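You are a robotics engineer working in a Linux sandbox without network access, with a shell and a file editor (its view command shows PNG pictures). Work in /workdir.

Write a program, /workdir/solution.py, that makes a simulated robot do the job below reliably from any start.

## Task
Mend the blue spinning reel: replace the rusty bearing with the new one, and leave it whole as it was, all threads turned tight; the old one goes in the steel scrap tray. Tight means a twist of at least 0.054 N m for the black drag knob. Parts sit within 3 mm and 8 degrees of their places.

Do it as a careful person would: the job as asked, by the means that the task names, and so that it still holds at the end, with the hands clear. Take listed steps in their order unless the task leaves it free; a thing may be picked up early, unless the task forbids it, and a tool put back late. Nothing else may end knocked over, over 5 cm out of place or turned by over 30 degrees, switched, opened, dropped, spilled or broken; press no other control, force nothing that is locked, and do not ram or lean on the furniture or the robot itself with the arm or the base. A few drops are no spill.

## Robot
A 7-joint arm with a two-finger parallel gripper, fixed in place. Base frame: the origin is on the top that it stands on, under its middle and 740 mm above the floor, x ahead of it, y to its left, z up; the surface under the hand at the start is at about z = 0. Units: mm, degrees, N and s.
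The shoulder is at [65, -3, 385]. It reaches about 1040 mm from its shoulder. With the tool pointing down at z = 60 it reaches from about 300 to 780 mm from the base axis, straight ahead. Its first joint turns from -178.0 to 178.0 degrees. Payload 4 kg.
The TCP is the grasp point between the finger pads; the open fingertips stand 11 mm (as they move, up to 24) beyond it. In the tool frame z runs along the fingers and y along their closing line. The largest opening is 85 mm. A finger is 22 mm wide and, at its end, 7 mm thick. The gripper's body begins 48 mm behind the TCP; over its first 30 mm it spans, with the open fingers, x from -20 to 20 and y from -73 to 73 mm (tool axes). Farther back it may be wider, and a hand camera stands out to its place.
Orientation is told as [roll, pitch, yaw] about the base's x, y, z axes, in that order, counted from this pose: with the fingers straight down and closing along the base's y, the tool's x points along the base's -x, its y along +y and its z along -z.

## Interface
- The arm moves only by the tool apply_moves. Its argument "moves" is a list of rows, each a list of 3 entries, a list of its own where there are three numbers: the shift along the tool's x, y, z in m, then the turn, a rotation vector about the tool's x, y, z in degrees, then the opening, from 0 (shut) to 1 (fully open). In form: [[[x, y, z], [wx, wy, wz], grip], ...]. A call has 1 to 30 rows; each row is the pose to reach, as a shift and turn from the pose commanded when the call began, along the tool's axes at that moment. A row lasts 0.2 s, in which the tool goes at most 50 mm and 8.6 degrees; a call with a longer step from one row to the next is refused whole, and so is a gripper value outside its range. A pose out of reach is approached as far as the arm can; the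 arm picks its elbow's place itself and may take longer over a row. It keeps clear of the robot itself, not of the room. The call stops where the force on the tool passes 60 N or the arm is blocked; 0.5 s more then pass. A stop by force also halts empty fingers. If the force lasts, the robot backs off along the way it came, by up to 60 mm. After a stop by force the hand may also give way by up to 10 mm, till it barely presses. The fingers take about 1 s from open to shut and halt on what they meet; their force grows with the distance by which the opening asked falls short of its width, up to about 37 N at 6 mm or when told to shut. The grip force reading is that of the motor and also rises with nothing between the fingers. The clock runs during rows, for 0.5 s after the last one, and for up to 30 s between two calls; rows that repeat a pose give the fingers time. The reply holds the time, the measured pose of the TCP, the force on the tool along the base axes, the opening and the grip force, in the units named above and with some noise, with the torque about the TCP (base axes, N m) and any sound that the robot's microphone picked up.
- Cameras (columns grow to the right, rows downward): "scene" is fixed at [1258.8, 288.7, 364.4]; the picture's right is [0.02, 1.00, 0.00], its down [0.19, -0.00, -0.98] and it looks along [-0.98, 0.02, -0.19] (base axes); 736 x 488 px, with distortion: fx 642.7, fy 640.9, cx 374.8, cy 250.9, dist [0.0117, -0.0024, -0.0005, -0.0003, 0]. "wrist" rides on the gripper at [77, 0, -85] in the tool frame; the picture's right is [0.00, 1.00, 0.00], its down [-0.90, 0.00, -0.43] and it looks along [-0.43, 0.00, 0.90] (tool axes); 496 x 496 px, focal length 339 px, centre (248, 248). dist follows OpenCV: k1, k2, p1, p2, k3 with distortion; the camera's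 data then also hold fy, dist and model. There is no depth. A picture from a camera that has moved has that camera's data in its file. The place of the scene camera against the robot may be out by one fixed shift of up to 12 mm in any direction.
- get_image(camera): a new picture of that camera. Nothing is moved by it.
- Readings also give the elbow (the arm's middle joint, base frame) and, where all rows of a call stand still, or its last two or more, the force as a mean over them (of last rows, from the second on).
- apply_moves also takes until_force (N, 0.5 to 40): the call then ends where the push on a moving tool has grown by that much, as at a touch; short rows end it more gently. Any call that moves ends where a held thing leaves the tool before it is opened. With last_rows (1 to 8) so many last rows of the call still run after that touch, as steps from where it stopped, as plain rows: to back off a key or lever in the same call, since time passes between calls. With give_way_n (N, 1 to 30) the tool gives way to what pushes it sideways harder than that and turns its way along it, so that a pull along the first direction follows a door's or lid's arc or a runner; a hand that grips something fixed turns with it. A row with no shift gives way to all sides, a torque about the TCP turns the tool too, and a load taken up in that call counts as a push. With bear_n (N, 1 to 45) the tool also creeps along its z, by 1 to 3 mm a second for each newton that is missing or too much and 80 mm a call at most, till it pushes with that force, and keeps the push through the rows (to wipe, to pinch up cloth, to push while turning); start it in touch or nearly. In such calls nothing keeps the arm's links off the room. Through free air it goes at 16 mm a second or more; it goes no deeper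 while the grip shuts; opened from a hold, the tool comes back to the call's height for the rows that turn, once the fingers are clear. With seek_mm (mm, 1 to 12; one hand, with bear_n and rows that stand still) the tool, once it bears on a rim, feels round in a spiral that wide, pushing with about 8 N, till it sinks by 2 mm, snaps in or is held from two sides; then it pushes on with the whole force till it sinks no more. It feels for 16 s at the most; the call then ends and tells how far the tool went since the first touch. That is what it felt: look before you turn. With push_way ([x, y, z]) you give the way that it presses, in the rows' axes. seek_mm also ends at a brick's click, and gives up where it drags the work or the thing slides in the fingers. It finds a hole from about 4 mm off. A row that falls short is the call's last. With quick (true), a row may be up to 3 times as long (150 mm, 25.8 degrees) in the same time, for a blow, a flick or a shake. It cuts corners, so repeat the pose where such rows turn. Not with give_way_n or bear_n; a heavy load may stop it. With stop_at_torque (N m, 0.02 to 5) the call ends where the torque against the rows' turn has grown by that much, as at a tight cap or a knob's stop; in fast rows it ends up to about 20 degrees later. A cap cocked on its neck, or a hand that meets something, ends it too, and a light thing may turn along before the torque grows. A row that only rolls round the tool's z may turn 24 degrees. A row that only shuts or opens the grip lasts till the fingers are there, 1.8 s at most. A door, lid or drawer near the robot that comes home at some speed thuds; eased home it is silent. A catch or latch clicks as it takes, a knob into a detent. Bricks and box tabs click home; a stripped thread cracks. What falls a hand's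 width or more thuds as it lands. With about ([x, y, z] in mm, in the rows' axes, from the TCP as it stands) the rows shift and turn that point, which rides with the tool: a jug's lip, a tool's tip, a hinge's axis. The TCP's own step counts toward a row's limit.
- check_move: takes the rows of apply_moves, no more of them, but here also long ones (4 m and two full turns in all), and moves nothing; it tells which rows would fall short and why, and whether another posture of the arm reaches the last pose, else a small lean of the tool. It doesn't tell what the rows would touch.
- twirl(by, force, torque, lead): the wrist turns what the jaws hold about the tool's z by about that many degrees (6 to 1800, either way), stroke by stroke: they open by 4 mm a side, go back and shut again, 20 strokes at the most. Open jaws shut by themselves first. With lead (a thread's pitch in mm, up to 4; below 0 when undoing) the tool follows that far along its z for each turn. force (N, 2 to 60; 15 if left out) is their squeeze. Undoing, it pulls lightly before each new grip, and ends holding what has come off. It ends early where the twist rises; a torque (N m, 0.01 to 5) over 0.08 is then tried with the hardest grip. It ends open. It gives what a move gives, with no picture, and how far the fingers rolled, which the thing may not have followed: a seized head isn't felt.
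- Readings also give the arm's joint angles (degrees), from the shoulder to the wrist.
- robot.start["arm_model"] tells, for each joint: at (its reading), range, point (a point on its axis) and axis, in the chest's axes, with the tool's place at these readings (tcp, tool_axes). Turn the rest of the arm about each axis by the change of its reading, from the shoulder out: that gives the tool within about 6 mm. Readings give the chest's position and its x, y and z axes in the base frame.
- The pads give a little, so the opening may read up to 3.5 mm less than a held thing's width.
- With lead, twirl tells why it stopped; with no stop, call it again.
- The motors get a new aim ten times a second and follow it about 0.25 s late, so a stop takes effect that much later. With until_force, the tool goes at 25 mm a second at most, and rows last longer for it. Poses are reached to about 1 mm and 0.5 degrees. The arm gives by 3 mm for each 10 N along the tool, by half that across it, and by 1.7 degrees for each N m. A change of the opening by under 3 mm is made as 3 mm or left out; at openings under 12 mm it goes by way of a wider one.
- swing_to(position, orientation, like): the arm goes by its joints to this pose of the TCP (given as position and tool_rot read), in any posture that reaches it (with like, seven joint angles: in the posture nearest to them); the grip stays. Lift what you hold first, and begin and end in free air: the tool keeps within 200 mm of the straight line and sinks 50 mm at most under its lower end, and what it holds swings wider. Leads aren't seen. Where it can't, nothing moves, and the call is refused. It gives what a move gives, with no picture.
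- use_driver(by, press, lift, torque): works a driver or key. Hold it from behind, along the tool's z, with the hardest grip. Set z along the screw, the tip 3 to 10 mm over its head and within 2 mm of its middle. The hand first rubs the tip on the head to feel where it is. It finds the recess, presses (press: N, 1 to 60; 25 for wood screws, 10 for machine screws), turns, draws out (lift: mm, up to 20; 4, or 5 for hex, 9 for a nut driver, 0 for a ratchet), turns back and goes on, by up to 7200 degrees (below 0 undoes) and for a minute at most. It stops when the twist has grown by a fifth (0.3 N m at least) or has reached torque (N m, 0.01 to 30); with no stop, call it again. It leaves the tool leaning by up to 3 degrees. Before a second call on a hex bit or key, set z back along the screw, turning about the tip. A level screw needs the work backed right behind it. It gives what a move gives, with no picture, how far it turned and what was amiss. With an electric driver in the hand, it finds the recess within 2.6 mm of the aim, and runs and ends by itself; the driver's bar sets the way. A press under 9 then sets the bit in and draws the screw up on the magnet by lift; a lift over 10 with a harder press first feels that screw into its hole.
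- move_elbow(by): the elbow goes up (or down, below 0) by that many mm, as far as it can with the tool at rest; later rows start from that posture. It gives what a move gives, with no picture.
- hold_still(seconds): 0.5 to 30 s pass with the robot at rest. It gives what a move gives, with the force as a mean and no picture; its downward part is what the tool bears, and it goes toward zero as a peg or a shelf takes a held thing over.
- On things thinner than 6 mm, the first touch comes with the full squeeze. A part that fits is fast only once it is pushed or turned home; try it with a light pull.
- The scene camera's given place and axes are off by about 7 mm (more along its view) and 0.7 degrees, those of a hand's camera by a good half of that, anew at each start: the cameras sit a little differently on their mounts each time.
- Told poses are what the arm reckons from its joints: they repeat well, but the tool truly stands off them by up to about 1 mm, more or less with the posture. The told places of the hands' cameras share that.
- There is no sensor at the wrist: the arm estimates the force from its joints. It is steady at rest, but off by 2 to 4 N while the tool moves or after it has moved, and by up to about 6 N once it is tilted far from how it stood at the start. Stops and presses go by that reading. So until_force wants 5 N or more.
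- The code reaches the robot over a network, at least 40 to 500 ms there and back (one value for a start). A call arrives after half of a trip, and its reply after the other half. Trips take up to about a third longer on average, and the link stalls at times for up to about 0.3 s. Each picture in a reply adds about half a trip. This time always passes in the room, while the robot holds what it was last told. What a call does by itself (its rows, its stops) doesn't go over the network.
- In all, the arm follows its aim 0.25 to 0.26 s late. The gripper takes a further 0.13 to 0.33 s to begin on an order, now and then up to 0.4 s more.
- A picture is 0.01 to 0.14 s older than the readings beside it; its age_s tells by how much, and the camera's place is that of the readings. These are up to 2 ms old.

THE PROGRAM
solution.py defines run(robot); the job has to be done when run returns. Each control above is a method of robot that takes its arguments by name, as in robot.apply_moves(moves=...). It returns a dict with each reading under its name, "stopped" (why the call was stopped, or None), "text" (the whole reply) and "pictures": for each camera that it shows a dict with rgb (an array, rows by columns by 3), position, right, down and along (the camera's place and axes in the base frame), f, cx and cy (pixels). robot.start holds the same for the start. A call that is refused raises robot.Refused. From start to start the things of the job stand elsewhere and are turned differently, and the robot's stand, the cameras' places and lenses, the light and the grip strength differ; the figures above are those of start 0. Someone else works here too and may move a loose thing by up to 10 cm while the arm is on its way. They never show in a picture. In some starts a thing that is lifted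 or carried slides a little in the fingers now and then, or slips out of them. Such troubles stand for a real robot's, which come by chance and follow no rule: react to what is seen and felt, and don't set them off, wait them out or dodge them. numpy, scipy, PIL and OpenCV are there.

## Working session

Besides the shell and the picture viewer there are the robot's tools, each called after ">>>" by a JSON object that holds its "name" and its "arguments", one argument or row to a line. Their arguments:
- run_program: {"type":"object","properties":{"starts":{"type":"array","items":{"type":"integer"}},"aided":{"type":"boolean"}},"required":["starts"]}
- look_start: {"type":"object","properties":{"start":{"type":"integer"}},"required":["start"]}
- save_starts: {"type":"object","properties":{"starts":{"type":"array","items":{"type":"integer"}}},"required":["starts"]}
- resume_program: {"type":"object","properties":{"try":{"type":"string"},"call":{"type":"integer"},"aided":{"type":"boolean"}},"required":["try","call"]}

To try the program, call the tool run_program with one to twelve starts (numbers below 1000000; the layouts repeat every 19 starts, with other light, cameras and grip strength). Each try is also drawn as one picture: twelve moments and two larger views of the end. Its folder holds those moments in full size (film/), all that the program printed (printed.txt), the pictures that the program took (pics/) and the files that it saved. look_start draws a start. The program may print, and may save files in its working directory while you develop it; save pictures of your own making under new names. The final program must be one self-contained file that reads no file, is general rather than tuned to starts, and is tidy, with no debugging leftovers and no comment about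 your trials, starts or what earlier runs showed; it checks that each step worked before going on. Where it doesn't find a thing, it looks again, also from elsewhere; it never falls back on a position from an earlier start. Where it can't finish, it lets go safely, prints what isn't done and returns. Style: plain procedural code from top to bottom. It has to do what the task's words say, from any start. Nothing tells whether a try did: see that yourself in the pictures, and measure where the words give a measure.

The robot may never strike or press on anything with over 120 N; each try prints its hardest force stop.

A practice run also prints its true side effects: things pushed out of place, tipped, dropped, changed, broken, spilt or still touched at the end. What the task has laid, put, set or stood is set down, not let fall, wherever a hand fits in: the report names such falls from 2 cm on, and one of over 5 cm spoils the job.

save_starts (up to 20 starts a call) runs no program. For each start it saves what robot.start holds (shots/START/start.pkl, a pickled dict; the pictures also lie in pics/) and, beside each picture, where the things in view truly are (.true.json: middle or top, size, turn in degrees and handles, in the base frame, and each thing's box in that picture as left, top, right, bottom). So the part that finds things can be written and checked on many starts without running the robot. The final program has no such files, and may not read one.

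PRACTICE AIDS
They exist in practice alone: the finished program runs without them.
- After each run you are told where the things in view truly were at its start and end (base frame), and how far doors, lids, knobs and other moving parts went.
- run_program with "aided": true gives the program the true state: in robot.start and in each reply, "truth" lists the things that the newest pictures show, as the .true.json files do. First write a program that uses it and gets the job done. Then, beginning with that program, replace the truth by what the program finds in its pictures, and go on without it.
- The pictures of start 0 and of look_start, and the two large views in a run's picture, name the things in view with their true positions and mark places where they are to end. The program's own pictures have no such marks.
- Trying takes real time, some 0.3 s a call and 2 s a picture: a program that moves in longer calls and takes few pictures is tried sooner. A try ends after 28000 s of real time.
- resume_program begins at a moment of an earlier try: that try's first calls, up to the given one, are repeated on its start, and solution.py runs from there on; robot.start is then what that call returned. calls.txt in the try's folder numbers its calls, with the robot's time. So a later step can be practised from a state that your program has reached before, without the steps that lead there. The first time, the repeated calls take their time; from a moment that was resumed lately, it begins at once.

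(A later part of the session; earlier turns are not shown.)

```bash
cd /workdir && cat src/c_motion.py src/d_look.py
```

```text
# ---------------------------------------------------------------- the hand and what is in its way

def hand_axes(yaw, lean=0.0):
    """Tool axes for fingers that point down; a positive lean tips them toward the camera's side."""
    return Rotation.from_euler("ZY", [yaw, lean], degrees=True).as_matrix() @ np.diag([-1.0, 1.0, -1.0])


def tip_reach(width):
    """How far the fingertips stand beyond the TCP at an opening."""
    return float(np.interp(width, [20, 38, 50, 60, 72, 85], [24.4, 23.1, 21.3, 19.3, 15.8, 11.0]))


def hand_boxes(opening, tip):
    """Boxes round the half of the hand on the side of the tool's y: the limits of x, y and z of each.

    They are the fingertip, finger, linkage, knuckles, body, plug, camera, its bracket and the wrist.
    """
    half = opening / 2
    return np.array([(-11, 11, half, half + 7, tip - 7, tip), (-12, 12, half, half + 14, tip - 42, tip - 7),
                     (-20, 20, 0, half + 32, -48, tip - 42), (-20, 20, 0, 73, -95, -48), (-38, 38, 0, 40, -143, -90),
                     (-56, -30, 0, 20, -143, -83), (64, 102, 0, 26, -143, -76), (0, 80, 0, 46, -175, -143),
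                     (-48, 48, 0, 48, -340, -143)]).reshape(-1, 3, 2)


def reel_balls():
    return np.zeros((0, 4)) if S.reel is None else rods_as_balls(REEL_RODS, S.reel)


def part_balls(skip=()):
    balls = [(*place + PARTS[name]["height"] / 2 * UP, np.hypot(PARTS[name]["radius"], PARTS[name]["height"] / 2))
             for name, place in S.places.items() if name not in skip]
    return np.reshape(balls + S.blocked, (-1, 4))


def tray_balls():
    if S.tray is None:
        return np.zeros((0, 4))
    corners = [(x * (TRAY_HALF[0] - 1), y * (TRAY_HALF[1] - 1)) for x, y in ((1, 1), (1, -1), (-1, -1), (-1, 1), (1, 1))]
    return rods_as_balls([(4, [(x, y, z) for x, y in corners]) for z in (TRAY_TOP - 10, TRAY_TOP + 1)], S.tray)


def obstacles(skip=()):
    return np.r_[reel_balls(), tray_balls(), part_balls(skip)]


def supports():
    """The flat tops that a part may lie on, the highest first."""
    tray = [] if S.tray is None else [placed((*box(TRAY_HALF, -3, 8), TRAY_FLOOR), S.tray)]
    return [placed(STAND, S.reel), *tray, placed((*box(BOARD_HALF), BOARD_TOP), S.board), (*disc(5000), 0.0)]


def reachable(position, axes):
    """Whether the arm, with its elbow up, is long enough for a pose and need not bend its wrist too far."""
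    upper_arm, forearm, hand = S.links
    to_wrist = position - hand * axes[:, 2] - S.shoulder
    distance = np.linalg.norm(to_wrist)
    if not 300 < distance < upper_arm + forearm - 9:
        return False
    droop = np.arccos((distance ** 2 + forearm ** 2 - upper_arm ** 2) / (2 * distance * forearm))
    slope = np.arcsin(to_wrist[2] / distance) - droop
    return (np.cos(slope) * heading(bearing_of(to_wrist)) + np.sin(slope) * UP) @ axes[:, 2] > np.cos(np.radians(111))


def travel_height():
    return TRAVEL_Z + (22 if S.held and S.held.name == "spool" else 0)


def way_in(position, yaw, lean):
    """The two places by which the hand comes to a pose: upright over everything, and leaning behind the pose."""
    way = hand_axes(yaw, lean)[:, 2]
    entry = position - way * min(110, (position[2] - travel_height()) / way[2])
    return within_reach(at_height(entry, travel_height())), entry


def clearance(poses, boxes, balls):
    """The least distance of the hand from anything, in a list of poses (position, axes)."""
    corners = np.array([corner for limits in boxes for corner in itertools.product(*limits)])
    corners = np.r_[corners, corners * (1, -1, 1), corners * (1, 0, 1)]
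    points = np.concatenate([position + corners @ axes.T for position, axes in poses])
    least = 50.0
    for top in supports():
        low = points[:, 2] < top[6] + 0.7
        if low.any():
            least = min(least, outside(points[low], top).min() * 4)
    for shape in LEAFLET_SHAPES:
        least = min(least, np.maximum(outside(points, placed(shape, S.reel)), points[:, 2] - shape[6]).min())
    for position, axes in poses:
        if least > 0:
            local = (balls[:, :3] - position) @ axes
            local[:, 1] = np.abs(local[:, 1])
            apart = np.maximum(np.maximum(boxes[..., 0] - local[:, None], local[:, None] - boxes[..., 1]), 0)
            least = min(least, (np.linalg.norm(apart, axis=-1) - balls[:, 3:]).min())
    return least


def wrist_angle(position, yaw):
    """How far a yaw at a position is from the middle of the wrist's range."""
    return wrap(yaw - bearing_of(position - S.shoulder) - 180)


def unwound(position, yaw):
    """The same yaw, counted so that turning to it stays within the wrist's range."""
    return bearing_of(position - S.shoulder) + 180 + wrist_angle(position, yaw)


def between_pads(slant, depth=3.0):
    """Where a part's middle sits between pads that slant against it: how far off their middle, how deep.

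    The pads' lowest corner is then depth under the part's middle, and nearly under it if they slant much.
    """
    angle = np.radians(abs(slant))
    behind = min(11.0, 2.4 / np.tan(2 * angle + 1e-6))
    return (np.sign(slant) * (behind * np.cos(angle) + depth * np.sin(angle) - 11),
            depth * np.cos(angle) - behind * np.sin(angle))


def choose_pose(point, width, opening, options, skip=()):
    """The best clear way to have a point between the pads; options are (cost, yaw, lean, slide, bite)."""
    tip = tip_reach(width)
    boxes, balls = hand_boxes(opening, tip), obstacles(skip)
    options = [(cost + 0.04 * abs(unwound(point, yaw) - S.yaw) + 4 * max(0, abs(wrist_angle(point, yaw)) - 142), yaw, *rest)
               for cost, yaw, *rest in options if abs(wrist_angle(point, yaw)) < 166]
    best, best_cost = None, np.inf
    for cost, yaw, lean, slide, bite in sorted(options):
        if cost >= best_cost:
            break
        axes = hand_axes(yaw, lean)
        offset = -axes @ (slide, 0, tip - bite)
        if not reachable(point + offset, axes) or clearance([(point + offset, axes)], boxes, balls) <= 0:
            continue
        top, entry = way_in(point + offset, yaw, lean)
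        poses = [(position, axes) for position in np.linspace(point + offset, entry, 5)]
        poses += [(entry + share * (top - entry), hand_axes(yaw, (1 - share) * lean)) for share in (0.25, 0.5, 0.75, 1)]
        room = clearance(poses, boxes, balls)
        cost += 2 * max(0, 15 - room) + 8 * max(0, 5 - room)
        if room > 0 and cost < best_cost and all(reachable(*pose) for pose in poses):
            best_cost = cost
            best = SimpleNamespace(offset=offset, yaw=yaw, lean=lean, slide=slide, bite=bite, room=room, cost=cost)
    return best


# ---------------------------------------------------------------- moving

def take_in(reply, as_aim=False):
    """Keep a reply's readings; after a stop, the pose that it tells is the commanded one."""
    S.reply = reply
    S.position = np.array(reply["position"], float)
    S.axes = Rotation.from_euler("xyz", reply["tool_rot"], degrees=True).as_matrix() @ hand_axes(0)
    if as_aim or reply["stopped"]:
        S.aim, S.aim_axes = S.position.copy(), S.axes
    wound = bearing_of(S.position - S.shoulder) + 180 + reply["joint angles"][6]
    S.yaw = wound + wrap(bearing_of(S.aim_axes[:, 1]) - 90 - wound)
    S.lean = float(np.degrees(np.arcsin(S.aim_axes[2, 0])))
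    if S.held and S.grip == 0 and reply["width"] < S.held.width - 3:
        S.lost, S.held = S.held.name, None
        S.last_seen[S.lost] = at_height(S.position, BOARD_TOP)
        raise Setback(f"the {S.lost} slipped out of the fingers")
    return reply


def send(poses, **options):
    """One call through a list of (position, axes); tells whether it was stopped."""
    rows, turn = [], np.zeros(3)
    for position, axes in poses:
        before, turn = turn, Rotation.from_matrix(S.aim_axes.T @ axes).as_rotvec(degrees=True)
        if np.linalg.norm(turn - before) > 180:              # keep counting on past half a turn
            turn *= 1 - 360 / np.linalg.norm(turn)
        rows.append([(S.aim_axes.T @ (position - S.aim) / 1000).tolist(), turn.tolist(), S.grip])
    reply = S.robot.apply_moves(moves=rows, **options)
    S.aim, S.aim_axes = poses[-1]
    return bool(take_in(reply)["stopped"])


def follow(way, **options):
    """Go through rows of x, y, z, yaw and lean; tells whether it was stopped."""
    poses = [(row[:3], hand_axes(*row[3:])) for row in way]
    return any(send(poses[first:first + 30], **options) for first in range(0, len(poses), 30))


def glide(position, yaw=None, lean=None, step=35.0, turn=7.5, **options):
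    """Go straight to a pose by step mm and turn degrees a row; tells whether it was stopped."""
    start = np.array([*S.aim, S.yaw, S.lean])
    end = np.array([*position, S.yaw if yaw is None else yaw, S.lean if lean is None else lean])
    count = int(np.ceil(max(np.linalg.norm((end - start)[:3]) / step, np.linalg.norm((end - start)[3:]) / turn, 1)))
    return follow(np.linspace(start, end, count + 1)[1:], **options)


def move(position, yaw=None, lean=None, step=35.0):
    """Go to a pose through free air, and make sure that the hand is there."""
    yaw, lean = S.yaw if yaw is None else yaw, S.lean if lean is None else lean
    for _ in range(3):
        if glide(position, yaw, lean, step):
            raise Setback("the hand met something on its way")
        miss = np.linalg.norm(S.position - position)
        askew = Rotation.from_matrix(S.axes.T @ hand_axes(yaw, lean)).magnitude()
        if miss < 1.4 and askew < np.radians(0.6):
            return
        take_in(S.reply, as_aim=True)
    if miss > 4 or askew > np.radians(2):
        raise Setback("the arm does not reach its aim")


def feel(distance, force=6.0, step=4.0, way=None):
    """Go along the fingers, or another way, till a touch; tells how much of the distance is left."""
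    way = hand_axes(S.yaw, S.lean)[:, 2] if way is None else way
    start, end = S.position, S.aim + distance * way
    stopped = glide(end, step=step, until_force=force)
    return abs(distance) - abs((S.position - start) @ way) if stopped else 0.0


def set_grip(opening):
    S.grip = opening / 85
    send([(S.aim, S.aim_axes)])
    return S.reply["width"]


def withdraw():
    """Back out the way the hand came in, till it and what it holds are over everything."""
    if S.entry is not None and S.aim[2] < S.entry[2] - 3:
        move(S.entry, step=25)
    S.entry = None
    if S.aim[2] < travel_height() - 3:
        move(within_reach(at_height(S.aim, travel_height())), lean=0.0, step=25)


def raise_elbow():
    """The elbow wanders sideways as the hand turns to and fro; bring it back up."""
    if abs(S.reply["joint angles"][2]) > 55:
        take_in(S.robot.move_elbow(by=250))


def within_reach(position, lean_axes=hand_axes(0)):
    """The position, drawn in toward the robot as far as the arm needs."""
    inward = -heading(bearing_of(position - S.shoulder))
    for shift in range(0, 400, 5):
        if reachable(position + shift * inward, lean_axes):
            return position + shift * inward
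    return position


def travel(position, yaw, lean=0.0):
    """Go over everything to a pose that is itself over everything."""
    withdraw()
    raise_elbow()
    if abs(S.lean) > 2:
        move(within_reach(S.aim), lean=0.0)
    if S.held:                                               # parts come to and from the shaft over the reel's open side
        near, far = sorted((at_height(end, 0) - at_height(S.reel, 0) for end in (S.aim, position)), key=np.linalg.norm)
        angle = wrap(bearing_of(far) - S.reel[2] + 45)
        if np.linalg.norm(near) < 30 < np.linalg.norm(far) and abs(angle) > 60:
            move(at_height(S.reel, S.aim[2]) + 90 * heading(S.reel[2] - 45 + np.sign(angle) * 50))
    move(within_reach(position) if lean else position, unwound(position, yaw), 0.0)
    if lean:
        move(position, lean=lean)


def come_before(position, yaw, lean, distance, opening=None):
    """Bring the hand to where it has a distance left to go along its fingers to a pose."""
    top, entry = way_in(position, yaw, lean)
    travel(top, yaw)
    if opening:
        set_grip(opening)
    if lean or np.linalg.norm((top - entry)[:2]) > 3:
        move(entry, lean=lean, step=25)
        S.entry = entry
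    move(position - distance * hand_axes(yaw, lean)[:, 2], step=25)


def unwind_arm(near):
    """Bring the arm into its plain posture, elbow up and wrist mid-range, high over a place."""
    yaw = unwound(near, bearing_of(near - S.shoulder) + 180)
    high = within_reach(at_height(near, 420))
    move(within_reach(at_height(S.aim, max(S.aim[2], 400))), lean=0.0)
    try:
        take_in(S.robot.swing_to(position=high.tolist(), orientation=[0.0, 0.0, wrap(yaw)],
                                 like=[yaw - 180, 30.0, 0.0, 70.0, 0.0, 80.0, 0.0]), as_aim=True)
    except S.robot.Refused:
        move(S.aim, unwound(S.aim, yaw))
    move(high, yaw, 0.0)


# ---------------------------------------------------------------- looking for things

def prepared(picture, on_hand=True):
    """A picture with its camera's error, and a mask of where the fingers leave it clear."""
    clear = np.ones(picture["rgb"].shape[:2], np.uint8)
    if on_hand:
        half, tip = S.reply["width"] / 2, tip_reach(S.reply["width"])
        picture = dict(picture, error=S.camera_error)
        for side in (-1, 1):
            for outline in ([(11, half, tip), (11, half + 14, tip), (11, half + 14, tip - 38), (11, half, tip - 38),
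                             (-11, half, tip - 38), (-11, half, tip)],
                            [(20, half + 4, tip - 36), (20, half + 32, tip - 40), (20, 73, -55), (20, 4, -55)]):
                corners = project(picture, S.position + (np.array(outline) * (1, side, 1)) @ S.axes.T)
                cv2.fillConvexPoly(clear, cv2.convexHull(np.round(corners).astype(np.int32)), 0)
        clear[440:] = 0
    return dict(picture, rgb=balanced(picture["rgb"]), clear=clear, error=S.camera_error if on_hand else np.zeros(6))


def snap(name="wrist"):
    picture = prepared(S.robot.get_image(camera=name)["pictures"][name], name == "wrist")
    keep(picture)  #D
    return picture


def view_pose(point, z, yaw, slant):
    """Where the TCP stands, at height z, when the camera sees a point at a slant from the vertical."""
    return at_height(point + (77 - (z + 85 - point[2]) * np.tan(np.radians(slant))) * heading(yaw), z)


def look_at(point, slant=12.0, z=TRAVEL_Z, unlike=(), apart=0.35):
    """A picture of a point from above, past the reel, from a direction apart from those of other pictures."""
    z = max(z, travel_height())
    rim = point + 18 * np.array([heading(angle) for angle in range(0, 360, 90)])
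    options, reel = [], reel_balls()
    for yaw, lean in itertools.product(S.yaw + np.arange(-180, 180, 20), (0, 20)):
        axes = hand_axes(yaw, lean)
        position = within_reach(view_pose(point, z, yaw, slant) + 0.5 * lean * (heading(yaw) * -3 + UP), axes)
< truncated lines 319-324 >
...0 * alike
                + 100 * hidden(view, rim, reel).mean()
                + max(0, 35 - pixels.min(), pixels[:, 0].max() - 460, pixels[:, 1].max() - 275))
        if abs(wrist_angle(position, yaw)) < 140:
            options.append((cost, yaw, lean, position))
    for _, yaw, lean, position in sorted(options, key=lambda option: option[0]):
        if S.reel is None or clearance([(position, hand_axes(yaw, lean))], hand_boxes(85, 28), reel) > 8:
            travel(position, yaw, lean)
            return snap()
    raise Setback("there is no room to look from")


def find_board():
    """Find the board and the reel on it, from high above."""
    guesses = [mat_middle(snap("scene")), mat_middle(snap())]
    guesses = [guess for guess in guesses if guess is not None and 250 < np.linalg.norm(guess[:2]) < 950]
    guesses += [S.shoulder * (1, 1, 0) + 520 * heading(angle) for angle in (0, 40, -40, 80, -80, 120, -120)]
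    for guess in guesses:
        unwind_arm(guess)
        middle = mat_middle(snap())
        if middle is not None and find_reel(middle):
            return
    raise GiveUp("the reel was not found")


def find_reel(near):
    pictures = []
    for _ in range(3):
        pictures.append(look_at(at_height(near, BOARD_TOP), 12, 400, pictures))
        board_score, board = fit_board(pictures[-1], near)
        reel_score, reel = fit_reel(pictures[-1], board if board_score > 0.5 else near)
        dbg("board", board_score, board, "reel", reel_score, reel)  #D
        if board_score > 0.55 and reel_score > 0.85:
            S.board, S.reel = board, reel
            return True
        near = board if board_score > 0.4 else near
    return False


def calibrate_camera():
    """Find the shaft and the error of the camera's mount, by seeing the knob from several sides."""
    face = at_height(S.reel, PARTS["drag knob"]["seat"] + PARTS["drag knob"]["face"])
    middle = unwound(face, bearing_of(face - S.shoulder) + 180)
    views = []
    for turn, z, slant in ((0, 330, 18), (100, 245, 26), (0, 245, 2), (0, 245, 26), (-100, 245, 26)):
        travel(view_pose(face, z, middle + turn, slant), middle + turn)
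        picture = snap()
        score, found = fit_distance([picture], "drag knob", face, 14 if views else 30, range(-18, 19) if views else [0])
        dbg("cal", score, found)  #D
        if score > 0.5:
            face = found if not views else face
            views.append((picture, found, 0.5 * bool(views)))
    if len(views) < 4:
        raise Setback("the drag knob was not seen on the reel")

    def misses(x):
        """How far each view's knob is from where it should be: in pixels, and by its size in distance."""
        true = at_height(x[6:], face[2])
        across = [project(picture, true, x[:6]) - project(picture, found) for picture, found, _ in views]
        along = [weight * (math.dist(camera(picture, x[:6])[0], true) - math.dist(camera(picture)[0], found))
                 for picture, found, weight in views]
        return np.concatenate([*across, along, x[:3] / 4, x[3:6] / 0.3])

    fit = least_squares(misses, np.r_[np.zeros(6), face[:2]], loss="soft_l1")
    dbg("calibrated", fit.x, fit.fun)  #D
    if np.abs(fit.fun[:-6]).max() > 4:
        raise Setback("the views of the drag knob disagree")
    S.camera_error = fit.x[:6]
    S.board[:2] += fit.x[6:] - S.reel[:2]
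    S.reel[:2] = fit.x[6:]


def tour():
    """Places to look at so as to see all of the board and the table round it."""
    spots = [(130, -80), (130, 50), (-20, -115), (-165, -70), (-165, 50), (-20, 85), (240, -10), (-270, 0)]
    return [at_height(placed((u, v, 0), S.reel), BOARD_TOP) for u, v in spots]


def find_tray():
    """Look for the tray where it was last, then all round; a second look from above confirms it."""
    pictures = []
    for spot in ([] if S.tray is None else [at_height(S.tray, BOARD_TOP)]) + 2 * tour():
        pictures.append(look_at(spot, 10, 300, pictures[-8:-7]))
        score, pose = fit_tray(pictures[-1], spot, 200)
        dbg("tray", score, pose)  #D
        if score > 0.5 and np.linalg.norm(pose[:2] - spot[:2]) > 40:
            score, pose = fit_tray(look_at(at_height(pose, BOARD_TOP), 8, 300), pose, 60)
            dbg("tray again", score, pose)  #D
        if score > 0.55:
            S.tray = pose
            return
    raise GiveUp("the scrap tray was not found")


def likely_places(picture, name, near):
    """Where in a picture a loose part may lie, the likeliest first."""
    part = PARTS[name]
    circles, contrast, points = face_scores(picture, name, at_height(near, BOARD_TOP + part["face"]), 190, 1.0)
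    score = np.minimum(circles, 0.6) + 0.6 * contrast
    colours, seen, _ = flat_view(picture, at_height(near, BOARD_TOP + part["face"]), 190, 1.0)
    shade = tint(colours, "line" if name == "spool" else part["tint"][0])
    radius = np.linalg.norm(grid(2 * part["radius"], 1.0), axis=-1) / part["radius"]
    patch = mean_within(shade, seen, radius < 0.9) - 2 * mean_within(shade, seen, (radius > 1.5) & (radius < 2))
    score = np.maximum(score, np.minimum(0.3 + 1.5 * patch, 0.6) + 0.02 * patch)   # a patch may be the part aslant
    off_limits = hidden(picture, points[::2, ::2], reel_balls())
    off_limits |= outside(points[::2, ::2], placed(LEAFLET_SHAPES[0], S.reel)) < -10
    off_limits |= outside(points[::2, ::2], placed(box(BOARD_HALF), S.board)) > 130
    score *= ~off_limits.repeat(2, axis=0).repeat(2, axis=1)[:len(score), :len(score)]
    for ball in part_balls(skip=(name,)):
        score[gap_to(points, [ball]) < 0] *= 0.8
    places = []
    while len(places) < 3 and score.max() > 0.45:
        value, place = peak(score, points)
        dbg("  likely", name, value, place)  #D
        places.append(place)
        score[np.linalg.norm(points - place, axis=-1) < part["radius"] + 12] = 0
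    return places


def scores_at(pictures, name, face, axes):
    """How well a face fits each picture: by its circles, and by its colour."""
    maps = [face_scores(picture, name, face, 0.5, 0.5, axes) for picture in pictures]
    return [circles[1, 1] for circles, _, _ in maps], [contrast[1, 1] for _, contrast, _ in maps]


def is_part(pictures, name, face, axes):
    """Whether a fitted face is the part's: its circles in every picture, its colour in one at least."""
    circles, contrast = scores_at(pictures, name, face, axes)
    dbg("  is_part", name, face, axes[:, 2], np.array(circles), np.array(contrast))  #D
    if name == "drag knob":                                  # the grey stand may be as dark as the knob
        return min(circles) > 0.25 and np.mean(circles) > (0.38 if max(contrast) > 0.3 else 0.52)
    if name == "spool" and min(circles) > 0.38:              # and as grey as the spool
        return True
    return min(circles) > 0.18 and np.mean(circles) > 0.3 and max(contrast) > 0.25


def lie_of(pictures, face, tilt=0.0, toward=0.0):
    """How a part lies: the middle and the axes of its face, and the pictures that show this."""
    return SimpleNamespace(face=face, tilt=tilt, toward=toward, axes=tilted(tilt, toward), pictures=pictures)


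def flat_lie(pictures, name, near):
    """The best fit of a part that lies flat, on a known top unless it clearly does not, and its score."""
    score, face = fit_distance(pictures, name, near, 5, range(-20, 29, 2), 0.7)
    dbg("  flat", name, score, face)  #D
    for top in supports():
        z = top[6] + PARTS[name]["face"]
        resting_score, resting = fit_face(pictures, name, in_sight(pictures[0], face, z), 3)
        if outside(resting, top) < 3 and (-4 < z - face[2] < 7 or resting_score > score - 0.08):
            return score, lie_of(pictures, resting)
    return score, lie_of(pictures, in_sight(pictures[0], face, face[2] + 1.5))


def slanted_lie(pictures, name, near):
    """The best fit of a part that lies aslant, in the two pictures that face it most, and its score."""
    def fit_at(centre, reach, rises, tilt, toward, step):
        axes = tilted(tilt, toward)
        facing = sorted(pictures, key=lambda picture: -sight(picture, centre) @ axes[:, 2])[:2]
        score, face = fit_face(facing, name, centre, reach, rises, axes, step)
        return score, lie_of(facing, face, tilt, toward)

    fits = [fit_at(in_sight(pictures[0], near, z), 8, (0,), tilt, toward, 1.0)
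            for tilt, toward, z in itertools.product((20, 40, 60), range(0, 360, 30), range(8, 50, 4))]
    for spread in (10, 4):
        _, lie = max(fits, key=lambda found: found[0])
        fits = [fit_at(lie.face, 3, (-1.5, 0, 1.5), lie.tilt + spread * a, lie.toward + spread * b, 0.7)
                for a, b in itertools.product((-1, 0, 1), (-2, -1, 0, 1, 2))]
    score, lie = max(fits, key=lambda found: found[0])
    dbg("  slanted", name, score, lie.face, lie.tilt, lie.toward)  #D
    return score, lie


def toppled_spool(picture, near):
    """How the spool lies if it is on its side, from the band of its line beside its steel skirt; else None."""
    part = PARTS["spool"]
    floor = next(top[6] for top in supports() if outside(near, top) < 0)
    colours, seen, points = flat_view(picture, at_height(near, floor + part["radius"] + 14), 75, 1.0)
    line, band, skirt = tint(colours, "line"), (10, 0, 0, 7, 24, 0), (-12, 0, 0, 10, 22, 0)
    layers = [(line, seen, 1, band, None), (line, seen, -1, (*band[:5], 6), band),
              (tint(colours, "steel"), seen, 0.5, skirt, None)]
    _, pose = fit_outline(layers, points, 1.0, 42, range(0, 360, 8))
    score, pose = fit_outline(layers, points, 1.0, 42, pose[2] + np.arange(-5, 5.1, 1))
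    dbg("  toppled", score, pose)  #D
    face = at_height(pose, floor + part["radius"] - 1) + (part["face"] - part["height"] / 2) * heading(pose[2])
    return lie_of([picture], face, 90.0, pose[2]) if score > 1.0 else None


def examine(name, place, picture):
    """Look at a likely place from more sides; tells how the part lies there, or None if it is not there."""
    pictures = [picture, look_at(place, 24, unlike=[picture])]
    score, lie = flat_lie(pictures, name, place)
    flat = is_part(pictures, name, lie.face, lie.axes)
    circles, _ = scores_at(pictures, name, lie.face, lie.axes)
    beyond_doubt = score > 0.8 and min(circles) > 0.7 * max(circles) and not S.failed_grips
    if flat and (beyond_doubt or name == "spool"):           # from one side, a part that leans can look flat
        return lie
    if name == "spool":
        return toppled_spool(look_at(place, 0), place)
    for _ in range(2):
        pictures.append(look_at(place, 30, unlike=pictures[1:], apart=0.8))
    slanted_score, slanted = slanted_lie(pictures, name, place)
    flat_score, _ = fit_face(slanted.pictures, name, lie.face, 3, (-2, 0, 2), step=0.7)
    dbg("  flat again", flat_score)  #D
    if slanted.tilt > 12 and slanted_score > max(flat_score + 0.12, 0.6):
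        return slanted if is_part(slanted.pictures, name, slanted.face, slanted.axes) else None
    return lie if flat else None


def find_part(name):
    """Look for a loose part where it was last, then all round; tells how it lies."""
    pictures, tried = [], []
    for spot in ([S.last_seen[name]] if name in S.last_seen else []) + 2 * tour():
        pictures.append(look_at(spot, 2, unlike=pictures[-8:-7]))
        for place in likely_places(pictures[-1], name, spot):
            if sum(np.linalg.norm(place - other) < 12 for other in tried) >= 2:
                continue
            tried.append(place)
            lie = examine(name, place, pictures[-1])
            if lie:
                middle = lie.face - (PARTS[name]["face"] - PARTS[name]["height"] / 2) * lie.axes[:, 2]
                S.places[name] = S.last_seen[name] = middle - PARTS[name]["height"] / 2 * UP
                return lie
    S.places.pop(name, None)
    return None


def see_again(name, lie):
    """Make sure that a part still lies where it did, if the camera has a view of its face, and refine its place."""
    picture = snap()
    in_view = sight(picture, lie.face) @ lie.axes[:, 2] > 0.7 and not hidden(picture, lie.face, reel_balls() + (0, 0, 0, 5))
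    if in_view and lie.tilt < 90:
        _, face = fit_face([picture], name, lie.face, 5, axes=lie.axes)
        dbg("  again", face - lie.face)  #D
        if not is_part([picture, lie.pictures[-1]], name, face, lie.axes):
            raise Setback(f"the {name} is no longer where it was")
        lie.face, lie.pictures = face, [*lie.pictures, picture]


def working_yaw():
    """The yaw at which the fingers close along the reel, between the arms of its rotor."""
    shaft = at_height(S.reel, 0)
    yaws = [S.reel[2] + 90, S.reel[2] - 90]
    return unwound(shaft, yaws[0] if abs(wrist_angle(shaft, yaws[0])) < 125 else yaws[1])


def top_part():
    return S.stack[-1] if S.stack else "collar"


def top_face():
    """The middle of the face of the top part on the shaft."""
    return at_height(S.reel, PARTS[top_part()]["seat"] + PARTS[top_part()]["face"] + S.rise)


def sight_shaft(yaw):
    """Look at the top part on the shaft and take the shaft's place from it; None if it is not there."""
    for slant in (18, 4):
        travel(view_pose(top_face(), TRAVEL_Z, yaw, slant), yaw)
        picture = snap()
        _, face = fit_face([picture], top_part(), top_face(), 14)
        if is_part([picture], top_part(), face, np.eye(3)):
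            S.reel[:2] = face[:2]
            return picture
    return None


def find_shaft(yaw):
    """As sight_shaft, but looks for the reel anew if it is not where it was."""
    picture = sight_shaft(yaw)
    if picture is None and find_reel(S.reel):
        picture = sight_shaft(yaw)
    if picture is None:
        raise Setback(f"the {top_part()} was not seen on the reel")
    return picture


def height_on_shaft(name, below):
    """How far a part is over its seat, from two views; None if the part below it is the top one."""
    face = at_height(S.reel, PARTS[name]["seat"] + PARTS[name]["face"])
    pictures, yaw = [], S.yaw if abs(wrist_angle(face, S.yaw)) < 130 else working_yaw()
    for slant in (24, -2):
        travel(view_pose(face, TRAVEL_Z + 10, yaw, slant), yaw)
        pictures.append(snap())
    score, found = fit_face(pictures, name, face, 5, np.arange(-6, SHAFT_TOP + 6 - PARTS[name]["seat"], 1.0))
    rival, _ = fit_face(pictures, below, at_height(face, PARTS[below]["seat"] + PARTS[below]["face"]), 5)
    dbg("height on shaft", name, found - face, score, rival)  #D
    return found[2] - face[2] if score > rival and is_part(pictures, name, found, np.eye(3)) else None


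def face_in_hand(picture):
    """The middle of the held part's face, or None if it does not sit square in the fingers."""
    name = S.held.name
    centre = S.position + (PARTS[name]["face"] - S.held.drop) * UP
    score, face = fit_face([dict(picture, clear=np.ones_like(picture["clear"]))], name, centre, 7)
    dbg("in hand", name, score, S.axes.T @ (face - centre))  #D
    return face if score > 0.3 else None
```

```bash
cd /workdir && cat src/b_vision.py; cat t24.py; cat ed.py; cat build.sh; cat mkres.py
```

```text
# ---------------------------------------------------------------- pictures

def camera(picture, error=None):
    """Place and axes of a picture's camera, less the error of its mount."""
    error = picture["error"] if error is None else error
    axes = np.array([picture["right"], picture["down"], picture["along"]]).T
    return picture["position"] + axes @ error[:3], axes @ Rotation.from_rotvec(error[3:], degrees=True).as_matrix()


def project(picture, points, error=None):
    origin, axes = camera(picture, error)
    local = (np.asarray(points, float) - origin) @ axes
    return local[..., :2] / np.maximum(local[..., 2:], 1.0) * picture["f"] + (picture["cx"], picture["cy"])


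def sight(picture, point):
    """The direction from a point to a picture's camera."""
    return (camera(picture)[0] - point) / math.dist(camera(picture)[0], point)


def in_sight(picture, point, z):
    """The point at height z that a picture shows where it shows another point."""
    return point + sight(picture, point) * (z - point[2]) / sight(picture, point)[2]


def grid(half, step):
    count = int(round(half / step))
    return np.stack(np.meshgrid(*[np.arange(-count, count + 1) * step] * 2), axis=-1)


def flat_view(picture, centre, half, step, axes=np.eye(3)):
    """The picture laid onto a plane through centre: its colours, what of it is seen, its points."""
    points = centre + grid(half, step) @ axes[:, :2].T
    pixels = project(picture, points).astype(np.float32)
    colours = cv2.remap(picture["rgb"], pixels, None, cv2.INTER_LINEAR, cv2.BORDER_REPLICATE)
    seen = cv2.remap(picture["clear"], pixels, None, cv2.INTER_NEAREST) > 0
    return colours, seen, points


def tint(colours, name):
    """How much each pixel is of the named colour, from 0 to 1."""
    def ramp(value, low, high):
        return np.clip((value - low) / (high - low), 0, 1).astype(np.float32)

    red, green, blue = np.moveaxis(colours, -1, 0)
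    total = red + green + blue + 30
    if name == "mat":
        return ramp(np.minimum(green - red, 2 * (green - blue)) / total, 0.05, 0.10)
    if name == "line":
        return ramp((green - np.maximum(red, 1.6 * blue)) / total, 0.05, 0.15)
    if name == "blue":
        return ramp((blue - np.maximum(red, green)) / total, 0.02, 0.14)
    if name == "rust":
        return ramp((red - green) / total, 0.09, 0.18)
    if name == "brass":                                      # it glares white when it mirrors the light
        return np.maximum(ramp((np.minimum(red, green) - blue) / total, 0.10, 0.20), ramp(green, 225, 245))
    if name == "steel":
        return ramp(np.ptp(colours, axis=-1) / total, 0.10, 0.05)
    return ramp(colours.max(axis=-1), 110, 60) * (1 - tint(colours, "mat"))


def balanced(rgb):
    """A picture's colours without the cast of the light and the camera, as the mat shows it."""
    colours = rgb.astype(np.float32)
    mat = colours[tint(cv2.GaussianBlur(colours, (0, 0), 1.5), "mat") > 0.8]
    if len(mat) < 3000:
        return colours
    usual = np.median(mat, axis=0)
    return np.minimum(colours * (usual[1] / usual * MAT_COLOUR).astype(np.float32), 255)


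def sweep(image, kernel):
    return cv2.filter2D(image.astype(np.float32), -1, kernel.astype(np.float32), borderType=cv2.BORDER_CONSTANT)


def mean_within(values, seen, region):
    """At each place, the mean of the seen values in a region round it; less where little is seen."""
    return sweep(values * seen, region) / np.maximum(sweep(seen, region), 0.6 * region.sum())


def peak(score, points):
    """The highest score and its place, refined between the grid's points."""
    row, column = np.unravel_index(np.argmax(score), score.shape)
    place = points[row, column].copy()
    if 0 < row < score.shape[0] - 1 and 0 < column < score.shape[1] - 1:
        for before, after in (((row - 1, column), (row + 1, column)), ((row, column - 1), (row, column + 1))):
            bend = 2 * score[row, column] - score[before] - score[after]
            if bend > 1e-9:
                place += (points[after] - points[before]) * (score[after] - score[before]) / (4 * bend)
    return float(score[row, column]), place


def face_scores(picture, name, centre, reach, step, axes=np.eye(3)):
    """How well a part's face fits at each place near centre: by its circles and by its colour."""
    part = PARTS[name]
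    colour, band, other_bands = part["tint"]
    size = other_bands[-1][1]
    colours, seen, points = flat_view(picture, centre, reach + size, step, axes)
    offsets = grid(size, step)
    radius = np.hypot(offsets[..., 0], offsets[..., 1])
    outward = np.exp(2j * np.arctan2(offsets[..., 1], offsets[..., 0]))

    pixel = np.linalg.norm(camera(picture)[0] - centre) / picture["f"]
    soft = cv2.GaussianBlur(np.log(colours + 25), (0, 0), max(0.6, (0.8 if name == "click gear" else 0.3) / step))
    slope = (cv2.Sobel(soft, -1, 1, 0) + 1j * cv2.Sobel(soft, -1, 0, 1)) / (8 * step)
    weak = (0.12 if name == "click gear" else 0.10) / max(pixel, 0.5)
    lines = (slope ** 2).sum(axis=-1) / ((np.abs(slope) ** 2).sum(axis=-1) + weak ** 2) * seen
    rings = [np.exp(-0.5 * ((radius - edge) / (0.6 * step + 0.2)) ** 2) for edge in part["edges"]]
    kernel = sum(ring / ring.sum() * edge for ring, edge in zip(rings, np.sqrt(part["edges"])))
    kernel /= kernel.sum()

    def within(limits):
        return np.clip(np.minimum(radius - limits[0], limits[1] - radius) / step + 0.5, 0, 1)

    circles = 0.0
    if name == "drag knob" and pixel < 0.7:                  # the ticks of its scale run across the circles
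        ticks = np.clip(1.2 - np.abs(radius - 14.9), 0, 1)
        kernel = 0.5 * kernel - ticks / ticks.sum()
    elif name == "drag knob":                                # from afar they make a band of edges that run any way
        circles = 0.5 * (mean_within(np.abs(lines), seen, within((13.5, 17.5)))
                         - mean_within(np.abs(lines), seen, within(other_bands[-1])))
    circles += sweep(lines.real, kernel * outward.real) + sweep(lines.imag, kernel * outward.imag)

    shade = tint(colours, colour)
    inside = mean_within(shade, seen, within(band))
    contrast = inside - mean_within(shade, seen, sum(within(other) for other in other_bands))
    inner = (slice(len(radius) // 2, -(len(radius) // 2)),) * 2
    return circles[inner], contrast[inner], points[inner]


def fit_face(pictures, name, centre, reach, rises=(0.0,), axes=np.eye(3), step=0.5):
    """The place near centre at which a part's face fits all the pictures best, and its score."""
    best = (-np.inf, centre)
    for rise in rises:
        maps = [face_scores(picture, name, centre + rise * axes[:, 2], reach, step, axes) for picture in pictures]
        score = np.mean([circles + 0.5 * contrast for circles, contrast, _ in maps], axis=0)
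        best = max(best, peak(score, maps[0][2]), key=lambda found: found[0])
    return best


def fit_distance(pictures, name, near, reach, rises, step=0.5):
    """As fit_face, but tries places that lie higher or lower along the first picture's line of sight."""
    fits = [fit_face(pictures, name, in_sight(pictures[0], near, near[2] + rise), reach, step=step) for rise in rises]
    return max(fits, key=lambda found: found[0])


def fin_direction(picture, face):
    """The direction of the knob's fin, from the run of its edges."""
    colours, _, _ = flat_view(picture, face + 7 * UP, 12, 0.3)
    soft = cv2.GaussianBlur(np.log(colours.mean(axis=-1) + 25), (0, 0), 1.5)
    slope = cv2.Sobel(soft, -1, 1, 0) + 1j * cv2.Sobel(soft, -1, 0, 1)
    middle = np.linalg.norm(grid(12, 0.3), axis=-1) < 8.5
    return float(np.degrees(np.angle((slope[middle] ** 2).sum())) / 2 + 90)


def spool_spin(picture, face):
    """How the spool is turned, to within a third of a turn, from the three holes round its bore."""
    colours, _, _ = flat_view(picture, face, 9, 0.25)
    holes = cv2.morphologyEx(np.log(colours.mean(axis=-1) + 25), cv2.MORPH_BLACKHAT, np.ones((11, 11)))
    offsets = grid(9, 0.25) @ (1, 1j)
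    ring = np.abs(np.abs(offsets) - 6.3) < 1.0
    return float(np.degrees(np.angle((holes * offsets ** 3)[ring].sum())) / 3)


def fit_outline(layers, points, step, size, yaws, allowed=True):
    """The pose (x, y, yaw) at which shapes fit colour maps best, and its score.

    Each layer is (map, seen, weight, shape, hole): the map's mean within shape, less hole.
    """
    offsets = grid(size, step)
    best = (-np.inf, None)
    for yaw in yaws:
        score = 0
        for values, seen, weight, shape, hole in layers:
            region = np.clip(0.5 - outside(offsets, placed(shape, (0, 0, yaw))) / step, 0, 1)
            if hole:
                region *= np.clip(0.5 + outside(offsets, placed(hole, (0, 0, yaw))) / step, 0, 1)
            score = score + weight * mean_within(values, seen, region)
        value, place = peak(np.where(allowed, score, -1.0), points)
        if value > best[0]:
            best = (value, np.array([place[0], place[1], yaw]))
    return best


def mat_middle(picture):
    """The middle of the largest patch of green mat in a picture, or None."""
    mat = tint(cv2.GaussianBlur(picture["rgb"], (0, 0), 1.5), "mat") > 0.7
    mat = cv2.morphologyEx((mat & (picture["clear"] > 0)).astype(np.uint8), cv2.MORPH_OPEN, np.ones((5, 5)))
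    count, labels, stats, _ = cv2.connectedComponentsWithStats(mat)
    if count < 2 or stats[1:, cv2.CC_STAT_AREA].max() < 1500:
        return None
    rows, columns = np.nonzero(labels == 1 + np.argmax(stats[1:, cv2.CC_STAT_AREA]))
    origin, axes = camera(picture)
    rays = np.stack([columns - picture["cx"], rows - picture["cy"], np.full(len(rows), picture["f"])], -1) @ axes.T
    rays = rays[rays[:, 2] < -0.05 * picture["f"]]
    if len(rays) < 1000:
        return None
    spots = origin + rays * (BOARD_TOP - origin[2]) / rays[:, 2:]
    return at_height(cv2.minAreaRect(spots[:, :2].astype(np.float32))[0], BOARD_TOP)


def fit_board(picture, near):
    colours, seen, points = flat_view(picture, at_height(near, BOARD_TOP), 420, 4)
    mat = tint(colours, "mat")
    layers = [(mat, seen, 1, box(BOARD_HALF, -3), box(BOARD_HALF, -27)),
              (mat, seen, -1, box(BOARD_HALF, 21), box(BOARD_HALF, -3))]
    _, pose = fit_outline(layers, points, 4, 290, range(0, 180, 6))
    return fit_outline(layers, points, 4, 290, pose[2] + np.arange(-4, 4.1, 1))


def fit_reel(picture, near):
    """The reel's pose from its grey stand, its blue leg and the black cap of its post."""
    def layer(z, colour):
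        colours, seen, points = flat_view(picture, at_height(near, z), 330, 3)
        return tint(colours, colour), seen, points

    mat, seen, points = layer(STAND_TOP, "mat")
    blue, dark = layer(95, "blue")[:2], layer(133, "dark")[:2]
    leg, cap = (-55, 0, 0, 18, 0, 4), (-95, 0, 0, 0, 0, 11)
    layers = [(mat, seen, 1.0, (*STAND[:5], 24), STAND), (mat, seen, -1.0, STAND, (*STAND[:3], 62, 33, 10)),
              (*blue, 0.5, leg, None), (*blue, -0.5, (-55, 0, 0, 18, 24, 0), (-55, 0, 0, 20, 11, 0)),
              (*dark, 0.4, cap, None), (*dark, -0.4, (*cap[:5], 24), (*cap[:5], 16)),
              (*layer(122, "mat")[:2], -0.5, disc(20), None)]
    _, pose = fit_outline(layers, points, 3, 160, range(0, 360, 6))
    return fit_outline(layers, points, 3, 160, pose[2] + np.arange(-4, 4.1, 1))


def hidden(picture, points, balls):
    """Which points the balls hide from the picture's camera, or nearly hide."""
    origin = camera(picture)[0]
    rays = (points - origin) / np.linalg.norm(points - origin, axis=-1, keepdims=True)
    covered = np.zeros(points.shape[:-1], bool)
    for *centre, radius in balls:
        distance = np.linalg.norm(centre - origin)
        covered |= rays @ (centre - origin) > np.sqrt(max(distance ** 2 - (radius + 2) ** 2, 0))
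    return covered


def fit_tray(picture, near, reach):
    """The tray: a steel-coloured box with none of that colour round it."""
    colours, seen, points = flat_view(picture, at_height(near, TRAY_TOP - 7), reach + 75, 2.5)
    steel = tint(colours, "steel")
    seen &= ~hidden(picture, points, np.r_[reel_balls(), part_balls(skip=("rusty bearing",))])
    seen &= outside(points, placed(STAND, S.reel)) > 3
    allowed = (outside(points, placed(box(BOARD_HALF), S.board)) < 90) & (outside(points, placed(STAND, S.reel)) > 25)
    allowed &= (outside(points, placed(LEAFLET_SHAPES[0], S.reel)) > 15) & (outside(points, (*near[:2], 0, 0, 0, reach)) < 0)
    layers = [(steel, seen, 1, box(TRAY_HALF, -3, 8), None),
              (1 - steel, seen, 1, box(TRAY_HALF, 18, 12), box(TRAY_HALF, 5, 10))]
    score, pose = fit_outline(layers, points, 2.5, 85, range(0, 180, 10), allowed)
    return score - 1, pose


import t5,sys
from t5 import *
from multiprocessing import Pool
t5.fin_direction=lambda picture,face: picture
def plan(name,place,fin):
    lie=SimpleNamespace(face=place+PARTS[name]['face']*UP,tilt=0,toward=0,axes=np.eye(3),pictures=[fin])
    try: return plan_grip(name,lie)
    except Setback: return None
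def go(s):
    rng=np.random.default_rng(s); t=setup(s); c=np.array(t['new bearing']['centre'],float); out=[]
    S.places['new bearing']=S.last_seen['new bearing']=at_height(c,14 if c[2]>12 else 0)
    for name in ('drag knob','spool','click gear'):
        S.yaw=working_yaw() if name!='drag knob' else turn_strokes()[1]
        hold(name); spot,pos,pose=free_spot(); S.places[name]=spot; S.parked_at[name]=pose.yaw
    S.held=None; S.yaw=working_yaw(); board=placed(box(BOARD_HALF),S.board)
    for name in ('new bearing','click gear','spool','drag knob'):
        home=S.places.pop(name); r=PARTS[name]['radius']; k=0
        for _ in range(300):
            p=home+rng.uniform(40,100)*heading(rng.uniform(0,360))
            if (outside(p,board)>-r*0.3 if home[2]>5 else outside(p,board)<r) or outside(p,placed(STAND,S.reel))<r+2 or outside(p,placed(box(TRAY_HALF),S.tray))<r+2: continue
            if any(math.dist(p[:2],q[:2])<r+2+PARTS[o]['radius'] for o,q in S.places.items()): continue
            fin=rng.uniform(0,180); g=plan(name,p,fin); g2=g
            if g is None or g.room<3:
                keep_=dict(S.places); S.places.clear(); g2=plan(name,p,fin); S.places.update(keep_)
            out.append((s,name,uv(p),g and round(g.room,1),g2 and round(g2.room,1))); k+=1
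            if k==12: break
    return out
if __name__=='__main__':
    with Pool(2) as p: R=sum(p.map(go,range(19)),[])
    for name in ('new bearing','click gear','spool','drag knob'):
        r=[x for x in R if x[1]==name]
        print(name,len(r),'none',sum(x[3] is None for x in r),'tight',sum(x[3] is not None and x[3]<3 for x in r),'| alone: none',sum(x[4] is None for x in r),'tight',sum(x[4] is not None and x[4]<3 for x in r))
        print('   ',[(x[0],x[2],x[3],x[4]) for x in r if x[4] is None])
def sub(path, old, new, count=1):
    s = open(path).read()
    assert old in s, (path, old[:60])
    open(path, 'w').write(s.replace(old, new) if count == 0 else s.replace(old, new, count))
def cut(path, first, last, new):
    s = open(path).read()
    i = s.index(first); j = s.index(last, i)
    open(path, 'w').write(s[:i] + new + s[j:])
A, B, C, D, E = 'src/a_head.py', 'src/b_vision.py', 'src/c_motion.py', 'src/d_look.py', 'src/e_task.py'
#!/bin/bash
cd /workdir
if [ "$1" = final ]; then cat src/[a-e]_*.py | grep -v '#D$' > solution.py; else cat src/[a-e]_*.py src/dev.py $2 > solution.py; fi
python3 -c "import ast;ast.parse(open('solution.py').read())"
"""mkres.py run pic first_step 'extra python'  -> res.py, a harness that resumes the job at a step"""
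import sys, pickle, numpy as np, re
run, n, first, extra = sys.argv[1], int(sys.argv[2]), int(sys.argv[3]), (sys.argv[4] if len(sys.argv) > 4 else 'pass')
d = pickle.load(open(f'runs/{run}/p{n:03d}.pkl', 'rb'))
s = int(run.split('start')[1].split('_')[0]) % 19
st = pickle.load(open(f'shots/{s}/start.pkl', 'rb'))
L = lambda a: 'np.array(%r)' % np.round(np.array(a, float), 3).tolist()
stack = {1: 4, 2: 3, 3: 2, 4: 1, 5: 0, 6: 1, 7: 2, 8: 3}[first]
stack = (['rusty bearing' if first < 5 else 'new bearing', 'click gear', 'spool', 'drag knob'])[:stack]
joints = np.array(st['arm_model']['point']) + st['chest position']
open('res.py', 'w').write(f'''
_run2 = run
def run(robot):
    start = dict(robot.start)
    start.setdefault("arm_model", {dict(point=np.array(st['arm_model']['point']).tolist())!r})
    start["arm_model"] = dict(start["arm_model"], at=start["joint angles"])
    class R:
        def __getattr__(s, n): return start if n == "start" else getattr(robot, n)
    _run2(R())
_attempt = attempt; _K = [0]
def attempt(step, *parts):
    _K[0] += 1
    if _K[0] == 1:
        S.links = {L(np.linalg.norm(np.diff([*joints[1::2], st["position"]], axis=0), axis=1))}
        S.shoulder = {L([*joints[0][:2], joints[1][2]])}
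        S.reel, S.board, S.tray, S.camera_error = {L(d['reel'])}, {L(d['board'])}, {L(d['tray'])}, {L(d['error'])}
        S.places = {{{', '.join('%r: %s' % (k, L(v)) for k, v in d['places'].items())}}}
        S.last_seen = dict(S.places); S.stack = {stack!r}; S.grip = min(1.0, S.reply["width"] / 85); S.first_turns = {{'drag knob': S.reel[2], 'spool': S.reel[2] + 20}}
        {extra}
    if _K[0] > {first}: _attempt(step, *parts)
''')
```

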